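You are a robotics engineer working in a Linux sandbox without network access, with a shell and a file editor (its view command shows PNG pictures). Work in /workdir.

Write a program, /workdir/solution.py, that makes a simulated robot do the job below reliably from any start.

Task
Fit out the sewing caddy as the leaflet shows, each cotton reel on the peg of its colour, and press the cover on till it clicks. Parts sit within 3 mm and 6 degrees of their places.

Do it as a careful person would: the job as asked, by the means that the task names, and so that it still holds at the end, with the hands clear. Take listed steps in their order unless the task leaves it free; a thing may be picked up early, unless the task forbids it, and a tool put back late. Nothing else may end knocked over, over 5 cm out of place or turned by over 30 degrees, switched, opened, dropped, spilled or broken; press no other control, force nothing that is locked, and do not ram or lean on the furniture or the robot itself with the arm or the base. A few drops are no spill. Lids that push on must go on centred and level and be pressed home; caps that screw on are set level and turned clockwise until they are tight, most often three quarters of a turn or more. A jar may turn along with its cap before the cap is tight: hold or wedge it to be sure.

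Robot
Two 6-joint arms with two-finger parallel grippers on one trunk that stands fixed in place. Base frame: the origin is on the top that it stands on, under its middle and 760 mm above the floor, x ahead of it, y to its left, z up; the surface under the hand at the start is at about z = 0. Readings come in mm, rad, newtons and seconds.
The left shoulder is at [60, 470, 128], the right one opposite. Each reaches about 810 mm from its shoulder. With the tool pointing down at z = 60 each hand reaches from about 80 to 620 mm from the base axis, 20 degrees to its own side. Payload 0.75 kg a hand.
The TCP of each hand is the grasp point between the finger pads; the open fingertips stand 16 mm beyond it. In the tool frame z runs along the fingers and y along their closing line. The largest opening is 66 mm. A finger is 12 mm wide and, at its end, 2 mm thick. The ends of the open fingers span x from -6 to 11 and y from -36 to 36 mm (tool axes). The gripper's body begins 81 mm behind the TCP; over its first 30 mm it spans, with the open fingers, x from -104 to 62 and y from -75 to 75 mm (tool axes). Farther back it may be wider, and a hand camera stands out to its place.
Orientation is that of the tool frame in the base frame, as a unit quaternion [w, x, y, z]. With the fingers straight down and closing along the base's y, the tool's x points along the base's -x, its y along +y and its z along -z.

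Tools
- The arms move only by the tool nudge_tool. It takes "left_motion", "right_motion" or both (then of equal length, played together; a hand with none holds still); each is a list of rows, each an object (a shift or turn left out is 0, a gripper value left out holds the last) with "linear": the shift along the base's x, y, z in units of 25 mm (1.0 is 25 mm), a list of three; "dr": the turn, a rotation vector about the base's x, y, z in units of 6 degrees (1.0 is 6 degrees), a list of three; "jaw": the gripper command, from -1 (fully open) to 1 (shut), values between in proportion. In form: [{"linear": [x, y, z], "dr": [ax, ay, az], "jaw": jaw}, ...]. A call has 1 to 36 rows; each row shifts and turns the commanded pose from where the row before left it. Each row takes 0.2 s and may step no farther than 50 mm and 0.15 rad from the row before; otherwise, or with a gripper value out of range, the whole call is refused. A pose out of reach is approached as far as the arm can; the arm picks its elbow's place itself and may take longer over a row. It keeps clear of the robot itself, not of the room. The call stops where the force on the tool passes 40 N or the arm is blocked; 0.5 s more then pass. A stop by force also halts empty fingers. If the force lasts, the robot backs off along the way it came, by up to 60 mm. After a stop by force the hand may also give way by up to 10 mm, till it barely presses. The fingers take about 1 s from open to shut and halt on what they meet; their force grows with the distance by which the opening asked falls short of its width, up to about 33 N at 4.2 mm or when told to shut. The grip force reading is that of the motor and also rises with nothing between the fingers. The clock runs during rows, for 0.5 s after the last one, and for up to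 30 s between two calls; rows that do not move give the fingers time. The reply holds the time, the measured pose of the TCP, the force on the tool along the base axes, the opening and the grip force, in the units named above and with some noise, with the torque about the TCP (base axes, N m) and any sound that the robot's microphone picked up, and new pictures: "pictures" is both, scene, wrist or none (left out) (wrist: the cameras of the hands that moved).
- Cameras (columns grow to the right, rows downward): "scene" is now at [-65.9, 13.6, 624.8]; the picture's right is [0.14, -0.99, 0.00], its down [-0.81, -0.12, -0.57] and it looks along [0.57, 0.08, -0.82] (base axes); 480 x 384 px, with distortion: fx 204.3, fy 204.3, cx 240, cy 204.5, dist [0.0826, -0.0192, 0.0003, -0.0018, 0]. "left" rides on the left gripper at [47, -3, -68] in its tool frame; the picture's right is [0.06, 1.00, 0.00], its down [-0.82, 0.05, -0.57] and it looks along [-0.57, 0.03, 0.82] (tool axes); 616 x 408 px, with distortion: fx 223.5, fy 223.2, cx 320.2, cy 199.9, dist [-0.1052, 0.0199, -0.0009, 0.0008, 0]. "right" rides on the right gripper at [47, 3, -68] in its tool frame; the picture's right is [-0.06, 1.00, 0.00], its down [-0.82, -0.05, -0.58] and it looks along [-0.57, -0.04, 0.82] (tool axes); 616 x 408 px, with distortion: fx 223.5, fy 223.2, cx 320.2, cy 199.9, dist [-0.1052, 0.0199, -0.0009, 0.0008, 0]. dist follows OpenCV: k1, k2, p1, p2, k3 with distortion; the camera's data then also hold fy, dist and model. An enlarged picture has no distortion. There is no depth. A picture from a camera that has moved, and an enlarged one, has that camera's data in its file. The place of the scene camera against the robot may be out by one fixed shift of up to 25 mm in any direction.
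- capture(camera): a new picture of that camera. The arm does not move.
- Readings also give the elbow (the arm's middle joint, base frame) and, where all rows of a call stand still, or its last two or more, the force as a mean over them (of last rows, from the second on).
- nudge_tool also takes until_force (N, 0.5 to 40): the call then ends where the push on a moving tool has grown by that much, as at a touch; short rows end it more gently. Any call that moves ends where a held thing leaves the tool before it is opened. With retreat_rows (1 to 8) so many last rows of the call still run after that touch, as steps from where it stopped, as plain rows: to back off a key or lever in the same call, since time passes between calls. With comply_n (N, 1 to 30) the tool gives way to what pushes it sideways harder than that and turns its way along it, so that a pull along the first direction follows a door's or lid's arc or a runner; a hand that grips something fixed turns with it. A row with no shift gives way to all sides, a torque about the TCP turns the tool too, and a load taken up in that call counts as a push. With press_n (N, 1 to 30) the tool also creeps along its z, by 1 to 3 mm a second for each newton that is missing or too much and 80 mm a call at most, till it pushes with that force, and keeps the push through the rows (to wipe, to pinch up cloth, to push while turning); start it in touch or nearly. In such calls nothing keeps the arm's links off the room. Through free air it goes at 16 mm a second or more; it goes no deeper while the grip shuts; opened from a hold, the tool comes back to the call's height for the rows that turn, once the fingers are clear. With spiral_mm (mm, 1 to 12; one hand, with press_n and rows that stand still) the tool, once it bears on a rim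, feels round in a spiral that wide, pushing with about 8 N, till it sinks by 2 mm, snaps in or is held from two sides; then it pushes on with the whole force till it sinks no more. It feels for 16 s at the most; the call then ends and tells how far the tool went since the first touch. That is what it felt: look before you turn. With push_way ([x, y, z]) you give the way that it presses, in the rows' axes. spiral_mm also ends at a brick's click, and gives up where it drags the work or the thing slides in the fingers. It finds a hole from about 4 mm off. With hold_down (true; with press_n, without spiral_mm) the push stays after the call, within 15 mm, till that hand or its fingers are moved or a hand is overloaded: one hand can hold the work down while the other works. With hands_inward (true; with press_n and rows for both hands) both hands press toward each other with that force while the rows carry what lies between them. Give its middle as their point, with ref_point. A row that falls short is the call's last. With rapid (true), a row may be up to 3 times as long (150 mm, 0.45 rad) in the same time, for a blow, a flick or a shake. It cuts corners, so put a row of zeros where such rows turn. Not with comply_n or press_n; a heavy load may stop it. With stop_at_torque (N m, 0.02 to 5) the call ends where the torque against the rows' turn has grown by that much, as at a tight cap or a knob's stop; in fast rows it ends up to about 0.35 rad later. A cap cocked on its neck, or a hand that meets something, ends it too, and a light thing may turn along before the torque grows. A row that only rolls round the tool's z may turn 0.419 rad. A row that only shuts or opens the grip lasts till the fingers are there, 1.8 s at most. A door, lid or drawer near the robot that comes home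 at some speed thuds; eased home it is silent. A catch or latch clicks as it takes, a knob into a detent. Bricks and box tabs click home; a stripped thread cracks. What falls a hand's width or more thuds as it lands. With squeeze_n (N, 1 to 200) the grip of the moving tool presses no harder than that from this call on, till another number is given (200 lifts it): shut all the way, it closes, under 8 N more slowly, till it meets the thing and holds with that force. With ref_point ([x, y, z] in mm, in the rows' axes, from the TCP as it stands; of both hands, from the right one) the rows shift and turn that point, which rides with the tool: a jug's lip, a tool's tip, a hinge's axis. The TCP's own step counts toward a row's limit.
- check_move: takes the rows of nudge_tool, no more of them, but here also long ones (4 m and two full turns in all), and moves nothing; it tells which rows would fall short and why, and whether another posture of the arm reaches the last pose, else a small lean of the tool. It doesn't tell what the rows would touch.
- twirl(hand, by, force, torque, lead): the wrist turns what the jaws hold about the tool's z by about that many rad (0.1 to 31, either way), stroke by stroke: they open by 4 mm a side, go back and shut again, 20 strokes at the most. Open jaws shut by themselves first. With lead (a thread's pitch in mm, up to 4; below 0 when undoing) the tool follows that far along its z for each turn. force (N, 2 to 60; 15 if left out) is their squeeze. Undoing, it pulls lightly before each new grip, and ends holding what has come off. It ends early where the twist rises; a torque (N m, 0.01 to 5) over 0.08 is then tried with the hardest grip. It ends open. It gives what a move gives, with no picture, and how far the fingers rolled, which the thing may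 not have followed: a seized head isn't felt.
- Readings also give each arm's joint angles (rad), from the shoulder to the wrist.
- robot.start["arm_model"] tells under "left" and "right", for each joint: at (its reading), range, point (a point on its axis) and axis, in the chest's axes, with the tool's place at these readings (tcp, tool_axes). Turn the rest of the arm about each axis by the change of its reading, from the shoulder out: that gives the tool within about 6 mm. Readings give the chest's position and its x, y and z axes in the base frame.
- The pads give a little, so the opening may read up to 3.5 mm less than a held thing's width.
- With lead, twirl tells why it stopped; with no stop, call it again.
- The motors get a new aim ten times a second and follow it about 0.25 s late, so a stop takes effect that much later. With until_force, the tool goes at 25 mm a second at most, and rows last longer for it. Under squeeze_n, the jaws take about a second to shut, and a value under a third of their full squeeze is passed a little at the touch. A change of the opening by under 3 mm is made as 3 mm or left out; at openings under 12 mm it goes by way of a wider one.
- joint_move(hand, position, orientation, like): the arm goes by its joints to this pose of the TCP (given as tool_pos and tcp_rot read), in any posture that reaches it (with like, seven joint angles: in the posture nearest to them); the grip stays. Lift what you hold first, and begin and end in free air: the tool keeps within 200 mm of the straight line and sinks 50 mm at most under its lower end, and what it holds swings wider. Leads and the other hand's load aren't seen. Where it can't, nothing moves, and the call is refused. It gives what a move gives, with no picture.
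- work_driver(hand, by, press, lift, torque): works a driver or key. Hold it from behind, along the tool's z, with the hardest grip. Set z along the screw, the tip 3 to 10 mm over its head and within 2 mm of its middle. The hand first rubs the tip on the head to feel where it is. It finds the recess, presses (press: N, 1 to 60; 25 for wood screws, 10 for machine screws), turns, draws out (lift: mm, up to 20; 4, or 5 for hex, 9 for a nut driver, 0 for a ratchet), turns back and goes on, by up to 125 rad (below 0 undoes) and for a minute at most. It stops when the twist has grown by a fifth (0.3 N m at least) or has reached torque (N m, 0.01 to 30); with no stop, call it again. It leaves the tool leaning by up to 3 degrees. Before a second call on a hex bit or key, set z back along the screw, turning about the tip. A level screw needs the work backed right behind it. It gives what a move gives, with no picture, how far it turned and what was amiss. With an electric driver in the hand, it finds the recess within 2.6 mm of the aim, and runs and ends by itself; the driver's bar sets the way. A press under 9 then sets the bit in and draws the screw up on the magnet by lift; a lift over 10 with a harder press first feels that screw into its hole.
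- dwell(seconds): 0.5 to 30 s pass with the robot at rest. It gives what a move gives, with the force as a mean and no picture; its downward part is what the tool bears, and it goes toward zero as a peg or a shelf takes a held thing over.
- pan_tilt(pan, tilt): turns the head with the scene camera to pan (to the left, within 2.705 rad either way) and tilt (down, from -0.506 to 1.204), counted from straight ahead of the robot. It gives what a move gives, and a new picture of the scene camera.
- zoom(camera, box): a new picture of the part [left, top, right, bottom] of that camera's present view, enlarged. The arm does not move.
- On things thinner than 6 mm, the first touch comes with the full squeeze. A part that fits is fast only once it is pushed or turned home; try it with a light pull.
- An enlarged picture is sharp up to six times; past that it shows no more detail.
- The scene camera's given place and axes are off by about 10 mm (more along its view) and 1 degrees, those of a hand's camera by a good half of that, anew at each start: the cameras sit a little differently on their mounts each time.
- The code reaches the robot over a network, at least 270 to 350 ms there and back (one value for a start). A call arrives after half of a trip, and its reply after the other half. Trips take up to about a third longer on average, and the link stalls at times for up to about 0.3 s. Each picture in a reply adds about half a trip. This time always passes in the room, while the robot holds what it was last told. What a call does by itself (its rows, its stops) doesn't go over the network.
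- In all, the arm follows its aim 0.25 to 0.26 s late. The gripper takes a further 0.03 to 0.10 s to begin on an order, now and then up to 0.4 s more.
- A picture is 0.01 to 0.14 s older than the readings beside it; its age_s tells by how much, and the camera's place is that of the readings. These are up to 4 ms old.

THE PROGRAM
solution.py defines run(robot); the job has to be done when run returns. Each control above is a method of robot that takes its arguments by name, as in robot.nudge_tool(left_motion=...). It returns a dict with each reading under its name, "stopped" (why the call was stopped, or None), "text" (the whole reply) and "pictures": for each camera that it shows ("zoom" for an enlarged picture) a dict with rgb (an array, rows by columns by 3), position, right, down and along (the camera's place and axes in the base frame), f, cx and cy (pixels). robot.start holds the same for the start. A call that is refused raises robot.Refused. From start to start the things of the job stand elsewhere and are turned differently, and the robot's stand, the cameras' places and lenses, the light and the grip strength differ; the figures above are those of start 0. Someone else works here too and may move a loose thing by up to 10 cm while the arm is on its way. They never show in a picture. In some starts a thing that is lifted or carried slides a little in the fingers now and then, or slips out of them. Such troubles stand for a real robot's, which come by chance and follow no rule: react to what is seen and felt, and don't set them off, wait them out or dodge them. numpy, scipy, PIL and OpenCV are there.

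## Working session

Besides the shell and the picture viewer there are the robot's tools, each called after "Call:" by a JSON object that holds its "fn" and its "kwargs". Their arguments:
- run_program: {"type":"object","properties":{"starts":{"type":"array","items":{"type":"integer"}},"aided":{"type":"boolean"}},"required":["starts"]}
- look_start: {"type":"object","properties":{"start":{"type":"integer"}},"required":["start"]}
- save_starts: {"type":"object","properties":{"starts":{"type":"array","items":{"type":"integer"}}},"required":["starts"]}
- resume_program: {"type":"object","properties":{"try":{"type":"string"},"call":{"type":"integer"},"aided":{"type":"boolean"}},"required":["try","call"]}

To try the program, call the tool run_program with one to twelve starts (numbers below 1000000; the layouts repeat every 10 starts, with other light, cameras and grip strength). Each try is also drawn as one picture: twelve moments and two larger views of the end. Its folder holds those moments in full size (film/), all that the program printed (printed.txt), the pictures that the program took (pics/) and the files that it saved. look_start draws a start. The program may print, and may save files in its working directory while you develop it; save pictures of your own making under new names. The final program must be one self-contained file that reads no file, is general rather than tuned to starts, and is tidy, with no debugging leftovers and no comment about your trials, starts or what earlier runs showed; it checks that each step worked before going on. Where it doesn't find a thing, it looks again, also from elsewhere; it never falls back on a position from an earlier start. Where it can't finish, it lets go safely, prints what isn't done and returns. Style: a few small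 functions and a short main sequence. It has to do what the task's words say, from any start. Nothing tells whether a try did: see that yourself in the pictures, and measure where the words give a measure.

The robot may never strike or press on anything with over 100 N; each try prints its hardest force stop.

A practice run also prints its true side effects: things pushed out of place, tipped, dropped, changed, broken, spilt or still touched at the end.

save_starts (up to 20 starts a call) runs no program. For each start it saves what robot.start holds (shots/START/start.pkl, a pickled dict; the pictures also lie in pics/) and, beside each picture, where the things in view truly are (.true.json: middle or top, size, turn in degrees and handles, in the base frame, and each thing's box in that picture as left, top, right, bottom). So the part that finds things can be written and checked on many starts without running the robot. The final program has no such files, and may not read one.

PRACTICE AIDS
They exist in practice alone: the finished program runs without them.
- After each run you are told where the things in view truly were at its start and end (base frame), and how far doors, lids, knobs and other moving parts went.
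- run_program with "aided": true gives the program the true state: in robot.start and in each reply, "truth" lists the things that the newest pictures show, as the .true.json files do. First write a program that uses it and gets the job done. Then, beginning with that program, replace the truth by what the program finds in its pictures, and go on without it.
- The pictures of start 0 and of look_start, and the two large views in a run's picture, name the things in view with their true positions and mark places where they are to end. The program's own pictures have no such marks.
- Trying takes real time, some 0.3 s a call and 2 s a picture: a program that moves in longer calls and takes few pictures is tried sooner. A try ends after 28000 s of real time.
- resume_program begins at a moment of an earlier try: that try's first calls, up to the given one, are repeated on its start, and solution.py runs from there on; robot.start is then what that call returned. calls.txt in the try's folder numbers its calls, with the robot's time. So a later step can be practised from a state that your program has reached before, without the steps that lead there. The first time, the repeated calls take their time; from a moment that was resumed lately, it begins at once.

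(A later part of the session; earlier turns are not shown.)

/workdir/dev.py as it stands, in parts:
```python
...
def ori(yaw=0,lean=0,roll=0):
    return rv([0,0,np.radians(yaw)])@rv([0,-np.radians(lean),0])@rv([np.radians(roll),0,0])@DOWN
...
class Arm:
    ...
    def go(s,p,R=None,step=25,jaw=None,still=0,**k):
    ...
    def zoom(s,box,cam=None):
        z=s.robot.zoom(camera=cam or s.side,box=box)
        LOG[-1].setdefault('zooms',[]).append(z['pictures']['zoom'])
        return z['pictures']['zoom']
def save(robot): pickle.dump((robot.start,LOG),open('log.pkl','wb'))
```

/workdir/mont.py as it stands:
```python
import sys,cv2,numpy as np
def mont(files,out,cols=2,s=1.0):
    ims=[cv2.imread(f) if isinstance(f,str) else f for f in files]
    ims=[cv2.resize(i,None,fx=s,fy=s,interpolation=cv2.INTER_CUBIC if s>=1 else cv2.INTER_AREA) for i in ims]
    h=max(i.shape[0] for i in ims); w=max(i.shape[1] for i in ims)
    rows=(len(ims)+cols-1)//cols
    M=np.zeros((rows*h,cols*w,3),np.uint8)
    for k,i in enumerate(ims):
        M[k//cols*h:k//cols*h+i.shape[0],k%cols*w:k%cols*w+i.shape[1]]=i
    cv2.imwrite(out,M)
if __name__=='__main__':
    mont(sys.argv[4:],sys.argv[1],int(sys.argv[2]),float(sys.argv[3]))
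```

View /workdir/v/a.png

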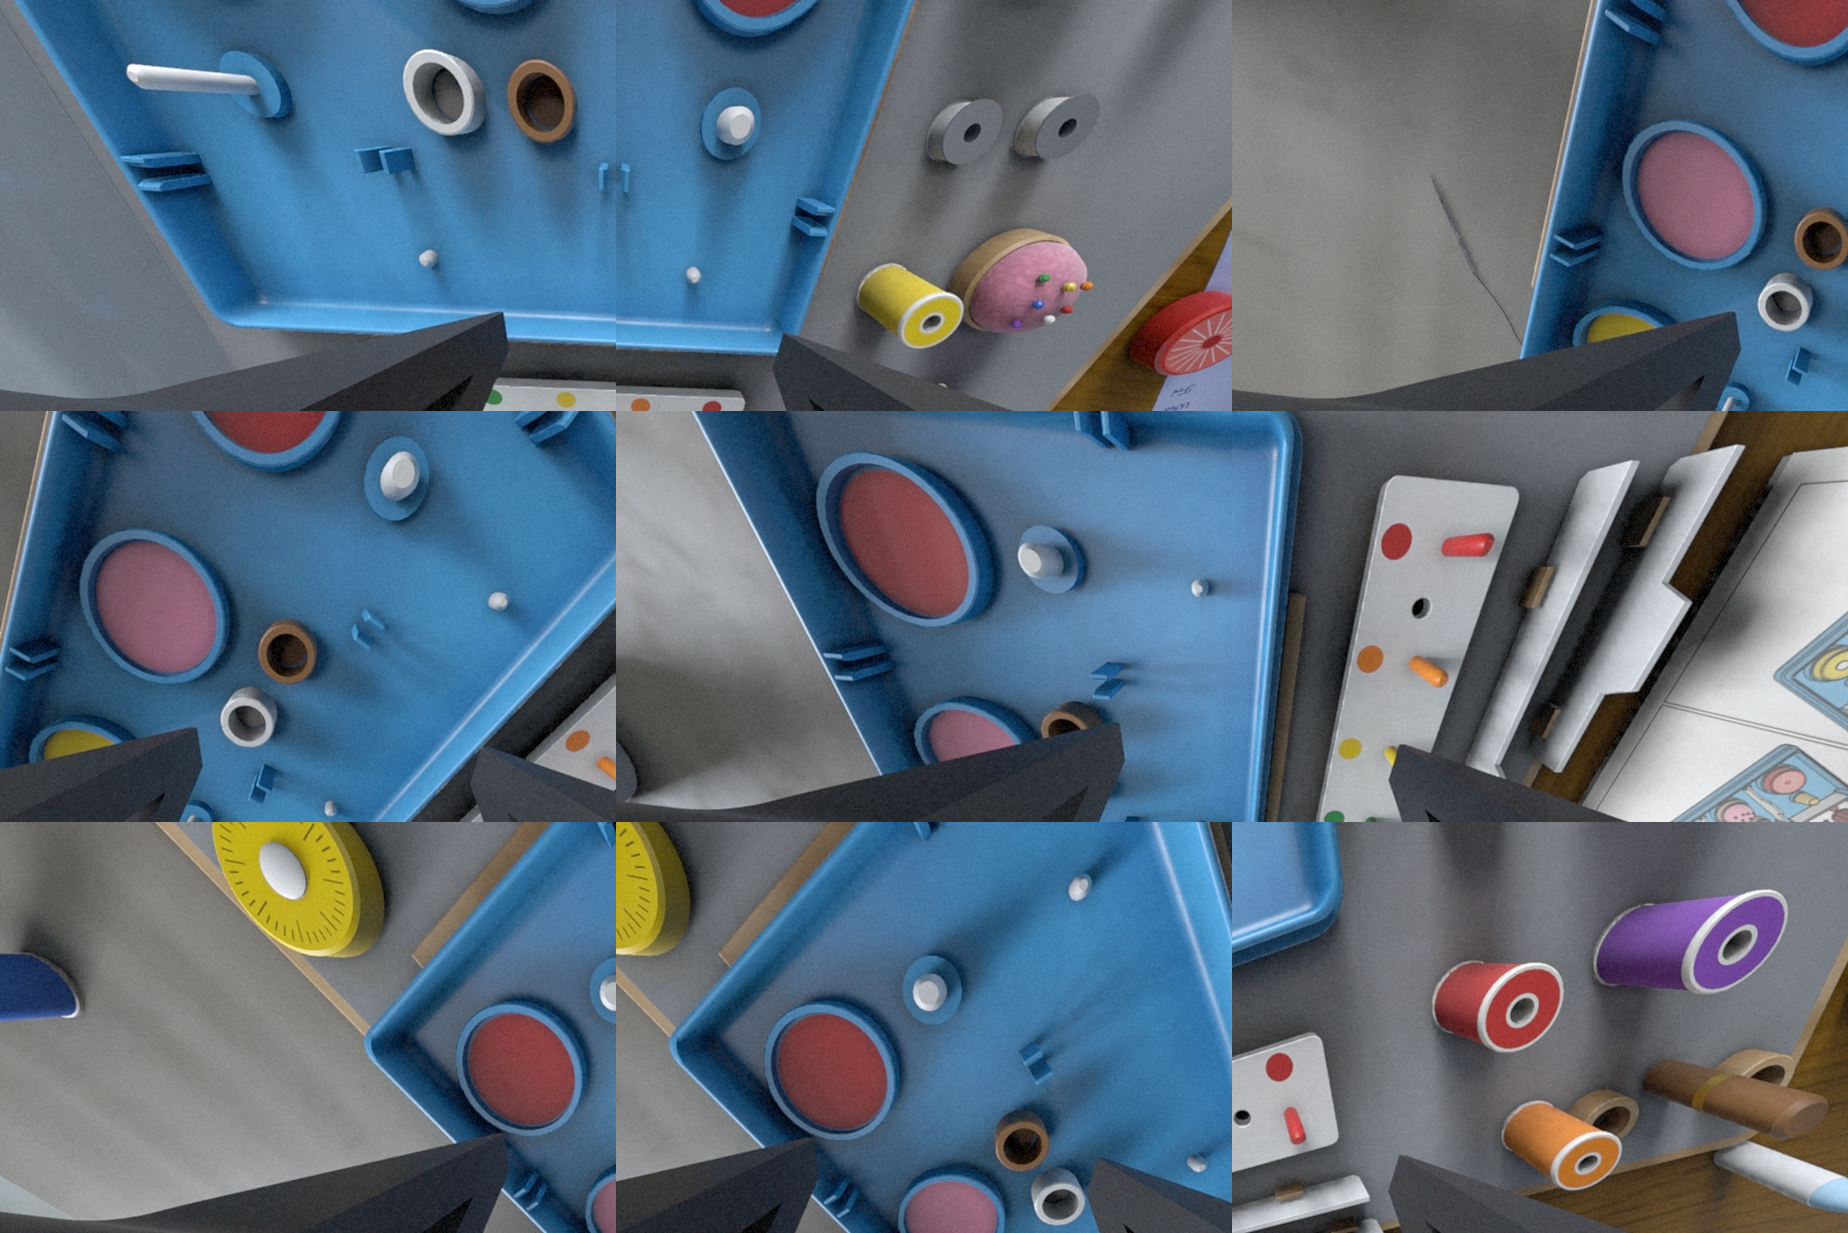

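```bash
cd /workdir; cat > solution.py <<'E'
import sys; sys.path.insert(0,'/workdir')
from dev import *
def run(robot):
    L,R=Arm(robot,'left'),Arm(robot,'right')
    L.go([300,480,300],ori(0))
    L.go([300,480,300],ori(0),pictures='scene')
    for b in ([212,180,272,235],[252,180,312,235],[222,150,282,195],[252,150,312,195],[290,150,370,240],[205,150,375,250]): L.zoom(b,'scene')
    R.go([330,-300,250],ori(0))
    for p,o in (([380,-40,170],ori(0)),([340,-20,150],ori(40)),([330,0,140],ori(90)),([400,20,130],ori(90)),([440,-40,150],ori(90)),([270,-30,150],ori(150)),([300,-60,130],ori(90,25)),([330,-10,120],ori(0,25)),([430,-20,130],ori(0,25)),([330,-120,170],ori(-30))):
        R.go(p,o,pictures='wrist',still=2)
        for b in ([60,0,330,180],[290,0,560,180],[185,0,455,180],[185,120,455,300]): R.zoom(b)
    R.go([330,-200,250],ori(0))
    for p,o in (([430,-250,220],ori(0)),([350,-170,200],ori(90)),([350,-250,200],ori(-90)),([250,-250,180],ori(0,25)),([350,-330,180],ori(90,25))):
        R.go(p,o,pictures='wrist',still=2)
        for b in ([60,0,330,180],[290,0,560,180],[185,0,455,180],[185,120,455,300]): R.zoom(b)
    save(robot)
E
```

```text
(no output)
```

Call:
{"fn": "run_program", "kwargs": {"starts": [0]}}

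```text
start 0: the program ran to its end; ended at 96 s after 85 calls; force stops 0; side effects: none; picture: runs/007_start0/film.png
truly, at the start (base frame, mm): reel rack middle [458.0, 15.0, 35.0], turned -90.0 degrees; red cotton reel middle [442.0, 192.0, 29.0], turned -90.0 degrees; orange cotton reel middle [507.0, 223.0, 29.0], turned 43.0 degrees; yellow cotton reel middle [375.0, 192.0, 29.0], turned -90.0 degrees; green cotton reel middle [481.0, 375.0, 12.0], turned -177.0 degrees; blue cotton reel middle [103.0, 253.0, 20.0], turned 7.0 degrees; purple cotton reel middle [442.0, 252.0, 29.0], turned -90.0 degrees; long divider middle [510.0, 15.0, 27.0], turned -90.0 degrees; short divider middle [540.0, 90.0, 27.0], turned -90.0 degrees; short divider middle [540.0, -60.0, 27.0], turned -90.0 degrees; needle wheel middle [391.0, 382.0, 9.0], turned -170.0 degrees; tape measure middle [245.0, 192.0, 18.0], turned -90.0 degrees; pin cushion middle [366.0, 247.0, 25.0], turned 162.0 degrees; brass thimble middle [245.0, 252.0, 20.0], turned -90.0 degrees; white bobbin middle [235.0, 412.0, 6.0], turned -21.0 degrees; white bobbin middle [306.0, 228.0, 15.0], turned 15.0 degrees
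truly, at the end (base frame, mm): reel rack middle [458.0, 15.0, 35.0], turned -90.0 degrees; red cotton reel middle [442.0, 192.0, 29.0], turned -90.0 degrees; orange cotton reel middle [507.0, 223.0, 29.0], turned 43.0 degrees; yellow cotton reel middle [375.0, 192.0, 29.0], turned -90.0 degrees; green cotton reel middle [481.0, 375.0, 12.0], turned -177.0 degrees; blue cotton reel middle [103.0, 253.0, 20.0], turned 7.0 degrees; purple cotton reel middle [442.0, 252.0, 29.0], turned -90.0 degrees; long divider middle [510.0, 15.0, 27.0], turned -90.0 degrees; short divider middle [540.0, 90.0, 27.0], turned -90.0 degrees; short divider middle [540.0, -60.0, 27.0], turned -90.0 degrees; needle wheel middle [391.0, 382.0, 9.0], turned -170.0 degrees; tape measure middle [245.0, 192.0, 18.0], turned -90.0 degrees; pin cushion middle [366.0, 247.0, 25.0], turned 162.0 degrees; brass thimble middle [245.0, 252.0, 20.0], turned -90.0 degrees; white bobbin middle [235.0, 412.0, 6.0], turned -21.0 degrees; white bobbin middle [306.0, 228.0, 15.0], turned 15.0 degrees
```

```bash
cd /workdir; cat > vis.py <<'E'
import numpy as np, cv2, pickle
from mont import mont
def bright(rgb,g=0.7):
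    f=rgb/255.; f=f/max(np.percentile(f,99),0.2)
    return np.ascontiguousarray((np.clip(f,0,1)**g*255).astype(np.uint8)[...,::-1])
def grid(im,st=50):
    for x in range(0,im.shape[1],st): cv2.line(im,(x,0),(x,6),(0,255,255),1); cv2.putText(im,str(x),(x+1,15),0,0.33,(0,255,255),1)
    for y in range(st,im.shape[0],st): cv2.line(im,(0,y),(6,y),(0,255,255),1); cv2.putText(im,str(y),(7,y+4),0,0.33,(0,255,255),1)
    return im
E
python3 - <<'E'
from vis import *
s,L=pickle.load(open('runs/007_start0/log.pkl','rb'))
mont([grid(bright(z['rgb'])) for z in L[1]['zooms']],'v/a.png',3,1.3)
E
```

```text
(no output)
```

View /workdir/v/a.png

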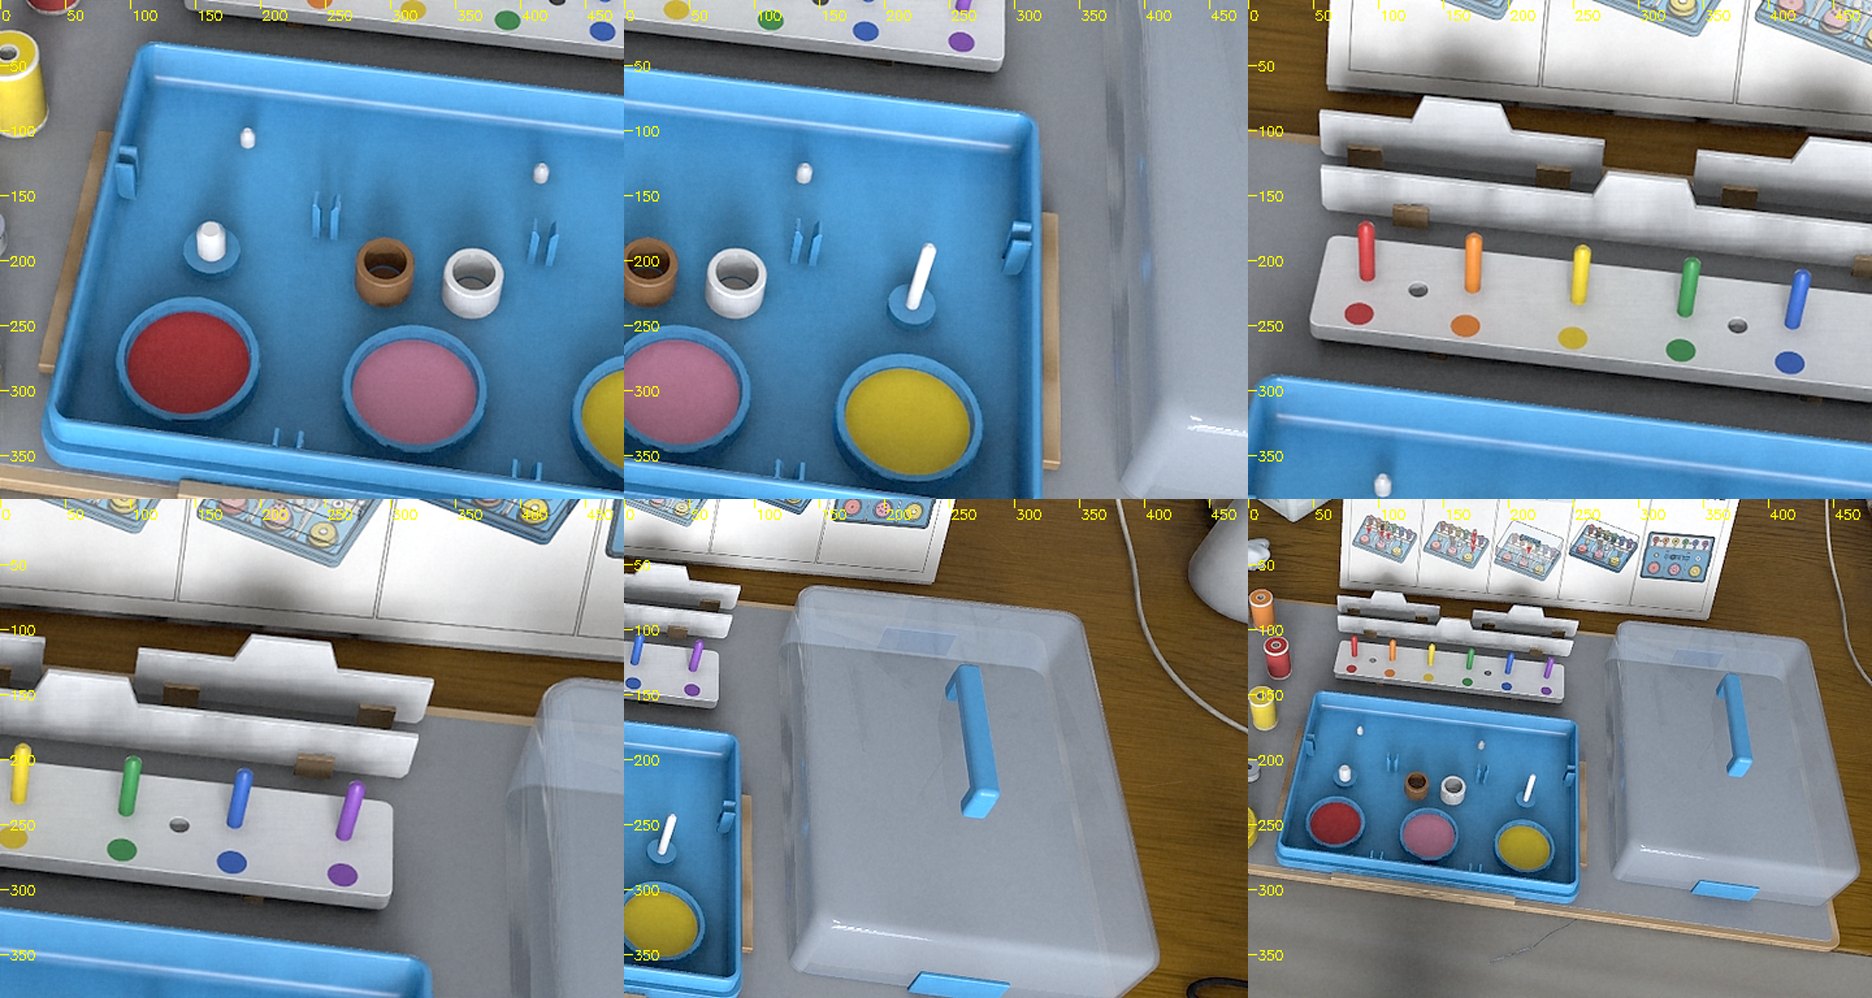

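```bash
cd /workdir; python3 - <<'E'
from vis import *
np.set_printoptions(precision=1,suppress=True)
s,L=pickle.load(open('runs/007_start0/log.pkl','rb'))
Z=L[1]['zooms']
def bp(X,Y,z):
    k=int(X//624)+3*int(Y//499); c=Z[k]; u=(X%624)/1.3; v=(Y%499)/1.3
    d=c['along']+c['right']*(u-c['cx'])/c['f']+c['down']*(v-c['cy'])/c['f']
    return c['position']+d*(z-c['position'][2])/d[2]
o=(bp(1359,314,23)+bp(342,875,23))/2; print(o)
for n,X,Y,z in [('dot r',1359,314,23),('dot o',1465,326,23),('dot y',1572,338,23),('dot g',1680,350,23),('dot p',342,875,23),('peg r',1368,275,23),('peg p',344,835,23),('hole',1418,290,23),('hole',1737,326,23),('rack c',1326,235,23),('rack c',1310,325,23),('rack c',394,802,23),('rack c',390,897,23),
 ('well r',189,358,20),('well p',414,387,20),('well y',909,422,20),('well r edge',117,358,20),('thimble',212,253,16),('cup b',385,259,30),('cup w',473,270,30),('spindle',912,302,16),('pin',248,143,12),('pin',541,178,12),
 ('rim',140,42,33),('rim',1038,113,33),('rim',48,418,33),('slot',327,235,12),('slot',543,262,12),('slot',288,440,30),('slot',127,160,30),('slot',1020,235,30),
 ('div',1321,166,36),('div',418,736,36),('tab',1608,171,44),('tab',1690,180,44),('tab0',1597,196,36),('sd',1320,109,36),('sd',1604,141,36),('stab',1425,96,44),('stab',1500,104,44),('stab0',1414,120,36),
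 ('handle',969,665,125),('handle',985,797,125),('cov',800,587,100),('cov',1085,612,100),('cov',1158,940,100),('cov',795,965,9)]:
    print(n,bp(X,Y,z))
E
```

```text
[468.5  18.6  23. ]
dot r [469.2 120.1  23. ]
dot o [468.9  79.6  23. ]
dot y [468.7  39.   23. ]
dot g [468.6  -1.6  23. ]
dot p [467.8 -82.9  23. ]
peg r [489.5 119.9  23. ]
peg p [487.5 -83.2  23. ]
hole [484.5  99.8  23. ]
hole [483.6 -21.9  23. ]
rack c [508.  139.5  23. ]
rack c [461.1 137.5  23. ]
rack c [ 506.9 -101.6   23. ]
rack c [ 459.7 -100.4   23. ]
well r [285.5 104.3  20. ]
well p [285.1  18.8  20. ]
well y [282.6 -67.7  20. ]
well r edge [281.6 131.2  20. ]
thimble [336.6 104.3  16. ]
cup b [334.1  35.8  30. ]
cup w [333.9   1.8  30. ]
spindle [338.2 -67.5  16. ]
pin [395.7  99.4  12. ]
pin [395.  -22.1  12. ]
rim [425.8 149.3  33. ]
rim [ 425.6 -112.6   33. ]
rim [245.8 148.5  33. ]
slot [354.4  60.8  12. ]
slot [353.8 -25.7  12. ]
slot [250.9  61.4  30. ]
slot [366.7 143.4  30. ]
slot [ 366.  -106.1   30. ]
div [532.  145.1  36. ]
div [ 529.6 -107.8   36. ]
tab [537.   33.5  44. ]
tab [536.6   1.9  44. ]
tab0 [531.1  36.7  36. ]
sd [563.7 151.1  36. ]
sd [561.7  37.   36. ]
stab [568.4 109.4  44. ]
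stab [568.1  79.4  44. ]
stab0 [562.8 113.   36. ]
handle [ 419.8 -225.9  125. ]
handle [ 324.3 -223.2  125. ]
cov [ 497.3 -137.9  100. ]
cov [ 500.6 -316.   100. ]
cov [ 263.7 -312.1  100. ]
cov [ 272.2 -150.3    9. ]
```

```bash
cd /workdir; cat > ba.py <<'E'
import numpy as np, cv2, pickle, sys
from scipy.optimize import least_squares
from scipy.ndimage import map_coordinates
from scipy.spatial.transform import Rotation as Ro
from vis import *
np.set_printoptions(precision=2,suppress=True,linewidth=170)
def rv(v): return Ro.from_rotvec(v).as_matrix()
class V:
    def __init__(s,p):
        s.p=p; s.im=cv2.GaussianBlur(p['rgb'].astype(np.float32),(0,0),0.8); s.R=np.array([p['right'],p['down'],p['along']]).T
        u,_,vt=np.linalg.svd(s.R); s.R=u@vt; s.c=np.array(p['position'],float)
    def pose(s,x): return s.R@rv(x[:3]/100), s.c+x[3:]
    def proj(s,X,x):
        R,c=s.pose(x); q=(X-c)@R; z=np.maximum(q[:,2],1); a,b=q[:,0]/z,q[:,1]/z; p=s.p
        if 'dist' in p:
            k1,k2,p1,p2,_=p['dist']; r=a*a+b*b; k=1+k1*r+k2*r*r
            a,b=a*k+2*p1*a*b+p2*(r+2*a*a),b*k+p1*(r+2*b*b)+2*p2*a*b
        return np.c_[p['cx']+p['f']*a,p['cy']+p.get('fy',p['f'])*b]
    def prof(s,uv,n,r):
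        t=np.arange(-r,r+.1,.5); P=uv[:,None]+t[None,:,None]*n[:,None]
        g=cv2.remap(s.im,P[...,0].astype(np.float32),P[...,1].astype(np.float32),cv2.INTER_LINEAR,borderValue=(np.nan,)*3)
        return t,g
def circ(x,y,z,r,n=24):
    a=np.arange(n)*2*np.pi/n; u=np.c_[np.cos(a),np.sin(a),0*a]
    return np.array([x,y,z])+r*u, np.c_[-u[:,1],u[:,0],0*a]
def line(a,b,n=12):
    a,b=np.array(a,float),np.array(b,float); t=(np.arange(n)+.5)[:,None]/n
    return a+t*(b-a), np.tile((b-a)/np.linalg.norm(b-a),(n,1))
def cyl(x,y,z0,z1,r,c,n=5):
    d=np.array([x-c[0],y-c[1]]); D=np.linalg.norm(d); d/=D; e=np.array([-d[1],d[0]]); k=min(r/D,.9)
    o=[line([*(np.array([x,y])+r*(s*e*np.sqrt(1-k*k)-k*d)),z0],[*(np.array([x,y])+r*(s*e*np.sqrt(1-k*k)-k*d)),z1],n) for s in (1,-1)]
    return np.vstack([q[0] for q in o]),np.vstack([q[1] for q in o])
def flat(C):
    return np.vstack([c[1][0] for c in C]),np.vstack([c[1][1] for c in C]),np.concatenate([[c[0]]*len(c[1][0]) for c in C])
def search(v,X,T,x,r):
    uv=v.proj(X,x); t=v.proj(X+T*.1,x)-uv; t/=np.linalg.norm(t,axis=1)[:,None]+1e-9; n=np.c_[t[:,1],-t[:,0]]
    s,g=v.prof(uv,n,r+1); g=sum(v.prof(uv+k*t,n,r+1)[1] for k in (-1.5,0,1.5))/3
    G=np.linalg.norm(g[:,4:]-g[:,:-4],axis=2)/(g[:,4:]+g[:,:-4]+20).mean(2); G=np.nan_to_num(G)
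    G[np.minimum(g[:,4:].max(2),g[:,:-4].max(2))<26]*=0.1
    return uv,n,s[2:-2],G
def peaks(uv,n,s,G,sig):
    loc=(G[:,1:-1]>G[:,2:])&(G[:,1:-1]>=G[:,:-2])
    W=G[:,1:-1]*loc*np.exp(-s[1:-1]**2/2/sig**2); k=W.argmax(1)+1; i=np.arange(len(k))
    a,b,c=G[i,k-1],G[i,k],G[i,k+1]; d=s[k]+.25*(a-c)/np.minimum(a-2*b+c,-1e-9)
    return uv+np.clip(d,-99,99)[:,None]*n, (W.max(1)>0.07)
def draw(v,X,x,ok=None,sc=1):
    im=cv2.resize(bright(v.p['rgb']),None,fx=sc,fy=sc,interpolation=cv2.INTER_CUBIC)
    for i,q in enumerate(v.proj(X,x)):
        if np.abs(q).max()<3000: cv2.circle(im,tuple(np.round(((q+.5)*sc-.5)*8).astype(int)),8,(0,255,0) if ok is None or ok[i] else (0,0,255),-1,cv2.LINE_AA,3)
    return im
E
cat > ba1.py <<'E'
from ba import *
s,L=pickle.load(open('runs/007_start0/log.pkl','rb'))
O=np.array([310,15,0.])
P=dict(wx=-50,wy=85,wr=23.5,wro=26.5,wz=20,fz=13,fr=22.5,tx=0,tr=10,tz=16,sx=0,sr=9,sz=16,cx=0,cy=17,cro=10.5,cri=7.5,cz=30,hx=90,hy=130,hz=33,rz=23,dx=-15,dr=5,px=4,pr=3,ps=40,kx=0,kr=3.2,spr=2.5,pinx=58,pinr=2.5,postr=5,postz=28,posttr=3.5,ry=118,rx=23,ox=0,oy=0)
fixed=('ps',)
def model(p,c):
    C=[]; X,Y=O[0]+p['ox'],O[1]+p['oy']
    for k in (1,0,-1):
        C+=[('wro',circ(X+p['wx'],Y+k*p['wy'],p['wz'],p['wro'])),('wr',circ(X+p['wx'],Y+k*p['wy'],p['wz'],p['wr']))]
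    C+=[('thim',circ(X+p['tx'],Y+p['wy'],p['tz'],p['tr'])),('spd',circ(X+p['sx'],Y-p['wy'],p['sz'],p['sr'])),('spin',cyl(X+p['sx'],Y-p['wy'],20,46,p['spr'],c,10)),('post',cyl(X+p['tx'],Y+p['wy'],18,25,p['postr'],c))]
    for k in (1,-1):
        C+=[('cupo',circ(X+p['cx'],Y+k*p['cy'],p['cz'],p['cro'])),('cupi',circ(X+p['cx'],Y+k*p['cy'],p['cz'],p['cri']))]
        C+=[('rimx',line([X+k*p['hx'],Y-115,p['hz']],[X+k*p['hx'],Y+115,p['hz']],30)),('rimy',line([X-75,Y+k*p['hy'],p['hz']],[X+75,Y+k*p['hy'],p['hz']],30))]
        C+=[('rackx',line([458+k*p['rx'],-95,p['rz']],[458+k*p['rx'],125,p['rz']],20)),('racky',line([440,15+k*p['ry'],p['rz']],[476,15+k*p['ry'],p['rz']],8))]
    for k in range(6):
        y=15+(k-2.5)*p['ps']
        C+=[('dot',circ(458+p['dx'],y,p['rz'],p['dr'],16)),('peg',cyl(458+p['px'],y,26,48,p['pr'],c))]
    for y in (80,-40): C+=[('hole',circ(458+p['kx'],15+y,p['rz'],p['kr'],10)),('pin',cyl(X+p['pinx'],Y+y,14,19,p['pinr'],c,3))]
    return flat(C)
groups=[[V(z) for z in L[1]['zooms'][:4]]]+[[V(z) for z in l['zooms']]+[V(l['r']['pictures']['right'])] for l in L[3:13]]
xs=np.zeros((len(groups),6)); xs[0,3:]=[-26,-4,0]
def match(g,x,r,sig,p):
    o=[]
    for v in g:
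        X,T,N=model(p,v.pose(x)[1]); uv,n,s_,G=search(v,X,T,x,r); q,ok=peaks(uv,n,s_,G,sig)
        o.append((v,q[ok],n[ok],ok))
    return o
def res(o,x,p):
    X=model(p,o[0][0].pose(x)[1])[0]
    return np.concatenate([((v.proj(X[ok],x)-q)*n).sum(1) for v,q,n,ok in o])
if __name__=='__main__':
  for i,g in enumerate(groups):
    v=g[-1] if i else g[0]; x=xs[i]
    best=(-1,)
    for roll in (-4,-2,0,2,4) if i else (0,):
      for dz in (-8,0,8):
        y=x+[0,0,roll,0,0,dz]
        X,T,N=model(P,v.c); uv,n,s_,G=search(v,X,T,y,40); G=np.minimum(cv2.blur(G,(3,1)),.3)
        D=np.mgrid[-27:28,-27:28].reshape(2,-1).T
        sc=G[np.arange(len(G))[None],np.round((D@n.T-s_[0])*2).astype(int)].sum(1)
        if sc.max()>best[0]: d=D[sc.argmax()]; best=(sc.max(),y+np.r_[d[1]/v.p['f']*100,-d[0]/v.p['f']*100,0,0,0,0])
    x=best[1]
    for gg,r in (([v],6),([v],4),([v],3),(g,6),(g,4),(g,3)):
        o=match(gg,x,r,r/2,P); x=least_squares(lambda x:res(o,x,P),x,loss='cauchy',f_scale=r/4).x
    xs[i]=x; print(i,x,np.median(abs(res(o,x,P))))
  K=[k for k in P if k not in fixed]
  for r in (6,5,4,3,3):
    os=[match(g,x,r,r/2,P) for g,x in zip(groups,xs)]
    p0=np.array([P[k] for k in K],float)
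    def f(z):
        p={**P,**dict(zip(K,z[:len(K)]))}
        return np.concatenate([res(o,x,p) for o,x in zip(os,z[len(K):].reshape(-1,6))]+[(z[:len(K)]-p0)*.1,[(p['rz']-23)*30]])
    z=least_squares(f,np.r_[p0,xs.ravel()],loss='cauchy',f_scale=r/5,max_nfev=7).x
    P.update(zip(K,z[:len(K)])); xs=z[len(K):].reshape(-1,6); print(np.median(abs(f(z))),flush=True)
  print({k:round(float(v),2) for k,v in P.items()}); print(xs)
  pickle.dump((P,xs),open('v/ba1.pkl','wb'))
  mont([draw(g[k],model(P,g[k].pose(x)[1])[0],x) for g,x,k in [(groups[0],xs[0],0)]+[(groups[i],xs[i],k) for i,k in ((1,2),(2,2),(3,2),(4,2),(5,2),(6,2),(7,2),(8,2))]],'v/a.png',3)
E
time python3 ba1.py
```

```text
0 [  1.26   0.69  -0.52 -27.66   0.28 -14.4 ] 0.565081154479581
1 [-10.48  -1.07  -6.67 -17.63   5.21   8.27] 0.8309866913200805
2 [ 0.54 -2.7  -6.07  2.46  4.    9.5 ] 0.907363937808491
3 [ 2.8  -0.26 -4.4   7.88  3.88  8.98] 0.9849887497693475
4 [ 4.8  -4.9  -7.31 -4.42  7.42 15.03] 0.8625785362041548
5 [ 1.42  1.46 -3.88  6.24 -0.87 -3.35] 0.7771468644261271
6 [ 12.82  -1.92  -4.97 -10.76  16.86  14.78] 0.9000515021660591
7 [ 2.7  -2.97 -9.46 -8.05  1.45  6.53] 1.0278665144628687
8 [ 0.61  0.56  3.12 -0.39  2.16 10.74] 0.7727638905870358
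9 [ -8.75   4.7   -7.95 -14.27   2.03   6.71] 0.4405973172671396
10 [ -8.84   4.67  -4.73 -12.29   5.37   5.56] 0.7066231127391728
0.8253974010231704
0.7095257369336878
0.5893752092929887
0.4772520395649251
0.4557635952277139
{'wx': -50.4, 'wy': 84.68, 'wr': 23.81, 'wro': 26.44, 'wz': 75.73, 'fz': 13.0, 'fr': 22.5, 'tx': 0.31, 'tr': 9.45, 'tz': 71.55, 'sx': 1.3, 'sr': 9.13, 'sz': 73.91, 'cx': -0.14, 'cy': 16.75, 'cro': 11.14, 'cri': 8.06, 'cz': 85.57, 'hx': 89.75, 'hy': 130.11, 'hz': 89.11, 'rz': 81.68, 'dx': -15.27, 'dr': 5.31, 'px': 4.23, 'pr': 2.84, 'ps': 40.0, 'kx': -0.13, 'kr': 3.41, 'spr': 2.75, 'pinx': 58.87, 'pinr': 3.53, 'postr': 3.66, 'postz': 28.0, 'posttr': 3.5, 'ry': 117.98, 'rx': 23.38, 'ox': 2.4, 'oy': -0.37}
[[  1.69   0.57  -0.61 -28.74  -1.2   40.31]
 [ -8.77  -0.29  -6.6  -11.01   3.17  63.97]
 [ -1.35  -2.78  -9.01   0.84   4.28  67.53]
 [  2.6   -1.32  -7.55   6.06   4.27  67.22]
 [  3.3   -5.22  -8.4   -4.18   4.54  69.22]
 [  0.95   0.84  -4.88   6.82  -1.68  54.38]
 [  9.37   1.25  -6.66   0.72  14.32  72.09]
 [  4.52  -0.99 -10.91  -2.5    1.56  67.79]
 [ -1.07   1.14   2.55   0.06   1.87  64.45]
 [ -8.14   4.82  -7.93 -13.12   1.8   66.08]
 [ -8.72   6.08  -4.87  -9.84   2.62  59.93]]
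real	1m5.064s
user	1m16.829s
sys	0m0.844s
```

View /workdir/v/a.png

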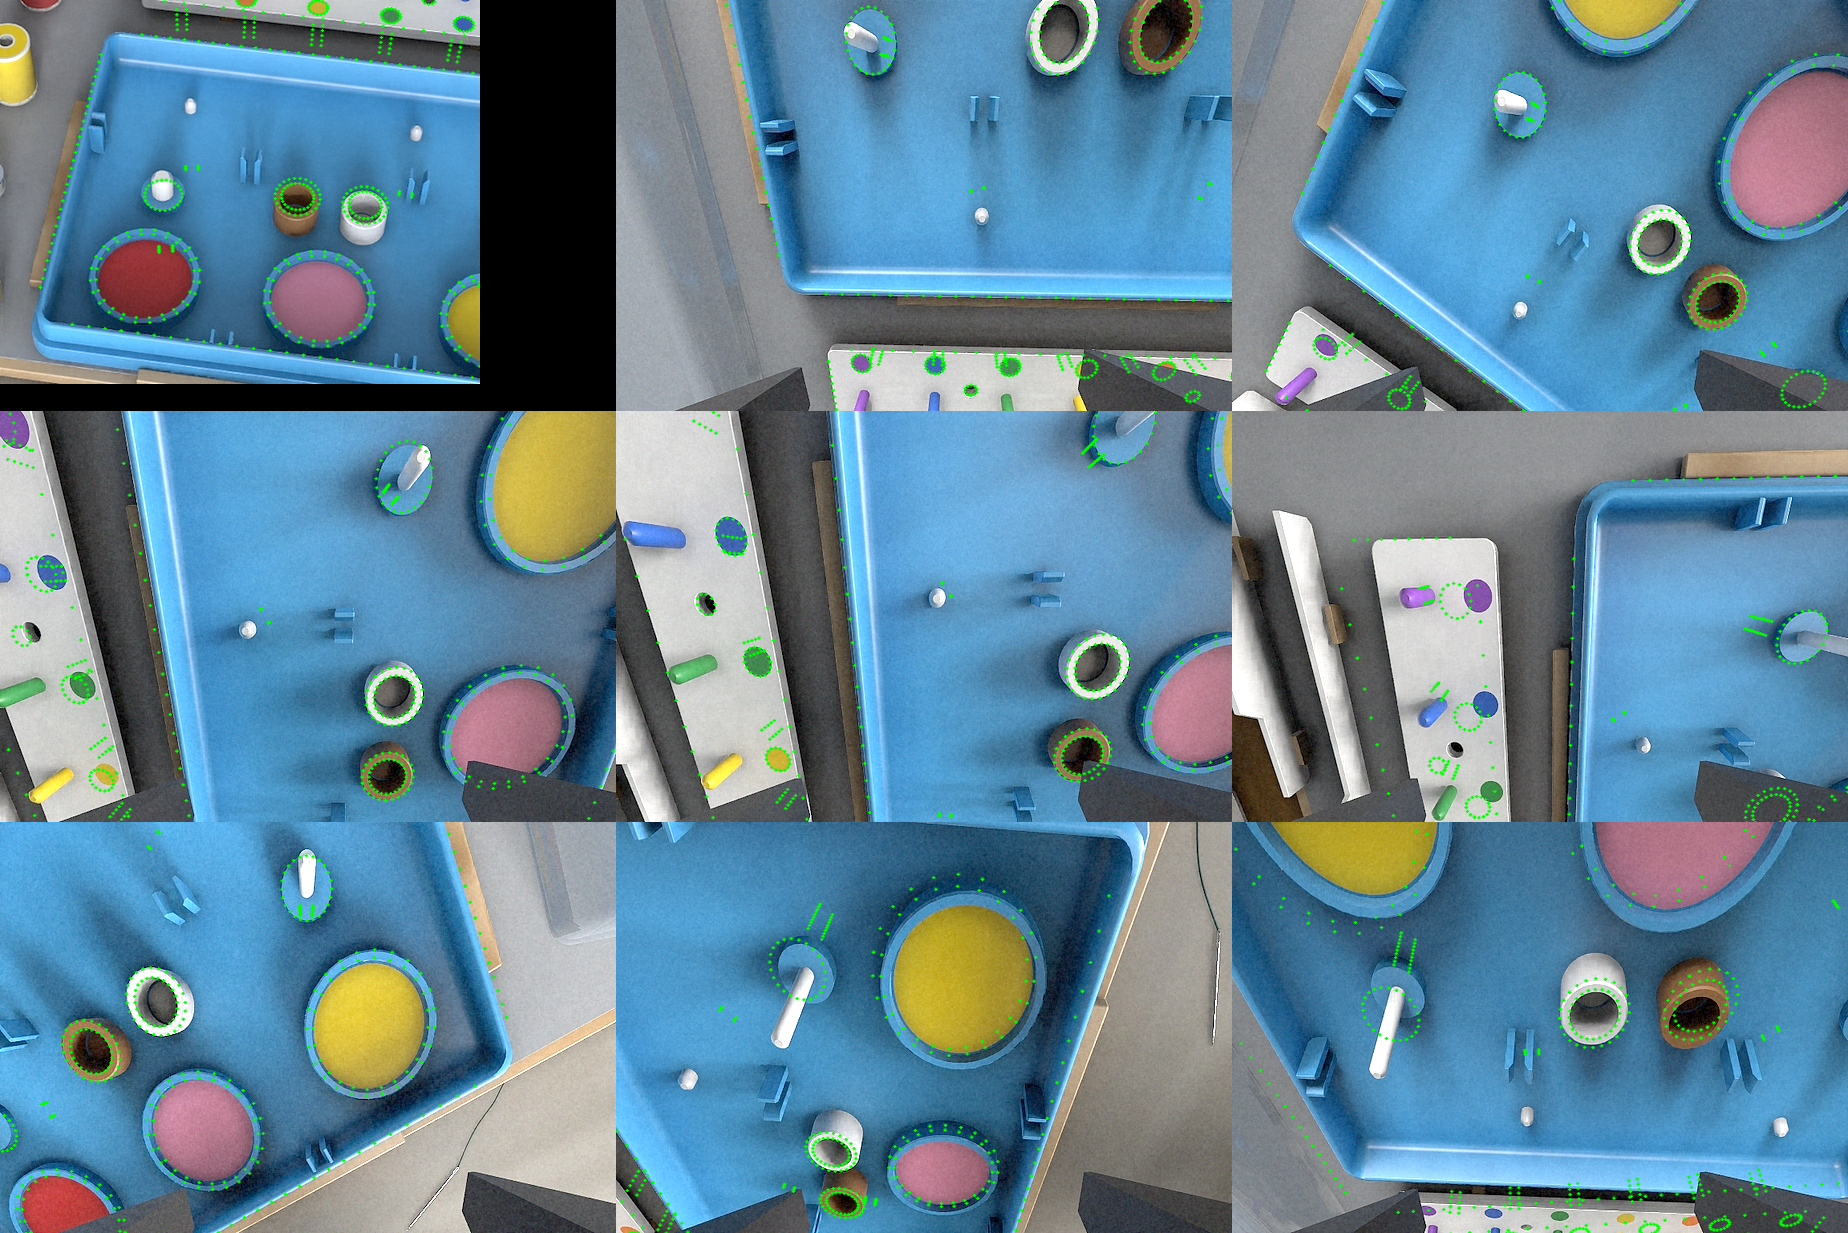

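```bash
cd /workdir; python3 - <<'E'
from vis import *
import json,glob
np.set_printoptions(precision=2,suppress=True,linewidth=170)
import matplotlib
E
python3 - <<'E'
from vis import *
import json,glob
np.set_printoptions(precision=2,suppress=True,linewidth=170)
# hue / saturation histograms of the start pictures, per camera
ims=[]
for s in range(1,10):
    im=cv2.imread(f'runs/004_start{s}/pics/003_zoom.png'); f=cv2.GaussianBlur(im.astype(np.float32),(0,0),1)
    h=cv2.cvtColor(f/255,cv2.COLOR_BGR2HSV).reshape(-1,3)
    out=[]
    for n,a,b,s0 in (('red',345,370,.6),('or',15,32,.7),('ye',46,65,.6),('gr',100,160,.4),('tray',195,212,.6),('bl',214,240,.62),('pu',260,300,.45),('pink',315,345,.3)):
        m=((h[:,0]-a)%360<b-a)&(h[:,1]>s0)&(h[:,2]>(.35 if n=='or' else .2))
        out.append('%s %.0f %.2f %.2f'%(n,np.median((h[m,0]-a)%360)+a,np.median(h[m,1]),np.median(h[m,2])))
    print(s,' | '.join(out))
for s in range(10):
  for c in ('left','right'):
    im=cv2.imread(f'shots/{s}/pics/000_{c}.png'); f=cv2.GaussianBlur(im.astype(np.float32),(0,0),1)
    h=cv2.cvtColor(f/255,cv2.COLOR_BGR2HSV).reshape(-1,3)
    m=(abs(h[:,0]-203)<14)&(h[:,1]>.6)&(h[:,2]>.15)
    print(s,c,'tray',np.median(h[m],0),'finger',f[260:280,60:90].mean((0,1)).round(), f[260:280,560:590].mean((0,1)).round(),'noise %.1f'%(im[260:280,560:590]-f[260:280,560:590]).std())
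E
```

```text
1 red 363 0.67 0.28 | or 23 0.82 0.36 | ye 50 0.83 0.46 | gr 130 0.58 0.22 | tray 208 0.76 0.39 | bl 225 0.76 0.31 | pu 268 0.62 0.24 | pink 336 0.43 0.40
2 red 361 0.66 0.43 | or 23 0.79 0.51 | ye 50 0.84 0.54 | gr 128 0.57 0.37 | tray 208 0.75 0.46 | bl 225 0.68 0.41 | pu 271 0.58 0.35 | pink 337 0.42 0.43
3 red 365 0.64 0.34 | or 23 0.82 0.48 | ye 49 0.80 0.52 | gr 127 0.53 0.32 | tray 207 0.75 0.41 | bl 225 0.70 0.37 | pu 271 0.57 0.34 | pink 338 0.43 0.38
4 red 366 0.65 0.32 | or 23 0.78 0.50 | ye 49 0.82 0.49 | gr 128 0.59 0.33 | tray 207 0.73 0.40 | bl 224 0.69 0.41 | pu 270 0.58 0.31 | pink 341 0.43 0.37
5 red 367 0.65 0.35 | or 24 0.80 0.42 | ye 50 0.84 0.47 | gr 128 0.55 0.30 | tray 206 0.77 0.36 | bl 224 0.69 0.46 | pu 270 0.56 0.34 | pink 338 0.42 0.33
6 red 365 0.64 0.37 | or 22 0.78 0.49 | ye 49 0.80 0.62 | gr 128 0.57 0.37 | tray 208 0.74 0.52 | bl 225 0.69 0.40 | pu 272 0.58 0.39 | pink 338 0.43 0.50
7 red 365 0.63 0.36 | or 23 0.77 0.54 | ye 50 0.81 0.54 | gr 130 0.58 0.28 | tray 207 0.76 0.44 | bl 224 0.69 0.39 | pu 270 0.58 0.37 | pink 336 0.41 0.42
8 red 359 0.66 0.33 | or 23 0.75 0.45 | ye 51 0.80 0.51 | gr 135 0.55 0.30 | tray 209 0.77 0.45 | bl 225 0.68 0.46 | pu 264 0.59 0.39 | pink 331 0.41 0.40
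9 red 366 0.68 0.29 | or 22 0.77 0.42 | ye 48 0.86 0.52 | gr 125 0.56 0.23 | tray 208 0.74 0.35 | bl 225 0.72 0.32 | pu 275 0.58 0.26 | pink 339 0.45 0.34
0 left tray [208.29   0.78   0.32] finger [89. 88. 87.] [19. 17. 16.] noise 1.4
0 right tray [205.47   0.7    0.68] finger [45. 44. 45.] [43. 41. 41.] noise 3.7
1 left tray [209.5    0.73   0.51] finger [16. 13. 13.] [26. 23. 22.] noise 0.8
1 right tray [209.2    0.68   0.44] finger [21. 21. 23.] [16. 15. 16.] noise 0.9
2 left tray [208.96   0.77   0.48] finger [16. 14. 12.] [140. 129. 115.] noise 5.6
2 right tray [207.56   0.73   0.38] finger [28. 26. 24.] [18. 16. 13.] noise 1.3
3 left tray [208.36   0.74   0.48] finger [77. 72. 68.] [28. 25. 22.] noise 2.8
3 right tray [207.34   0.72   0.37] finger [13. 12. 11.] [16. 16. 15.] noise 0.8
4 left tray [207.5    0.73   0.44] finger [22. 21. 20.] [44. 42. 40.] noise 0.9
4 right tray [206.32   0.71   0.33] finger [12. 12. 12.] [22. 21. 21.] noise 0.8
5 left tray [206.28   0.74   0.36] finger [12. 12. 13.] [20. 21. 22.] noise 1.6
5 right tray [206.09   0.71   0.41] finger [29. 29. 28.] [29. 29. 29.] noise 1.7
6 left tray [208.1    0.74   0.44] finger [10.  9.  9.] [20. 20. 20.] noise 1.0
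6 right tray [208.17   0.72   0.37] finger [18. 18. 18.] [19. 17. 16.] noise 3.1
7 left tray [205.22   0.71   0.51] finger [15. 15. 14.] [26. 27. 27.] noise 0.9
7 right tray [207.59   0.73   0.35] finger [11. 10. 10.] [14. 14. 14.] noise 1.0
8 left tray [207.42   0.75   0.34] finger [11. 10.  9.] [26. 25. 24.] noise 1.2
8 right tray [208.82   0.73   0.37] finger [11. 11. 10.] [21. 23. 26.] noise 2.5
9 left tray [207.14   0.72   0.41] finger [23. 22. 23.] [39. 39. 39.] noise 5.8
9 right tray [206.58   0.71   0.36] finger [12. 13. 14.] [24. 25. 27.] noise 1.8Traceback (most recent call last):
  File "<stdin>", line 4, in <module>
ModuleNotFoundError: No module named 'matplotlib'
```

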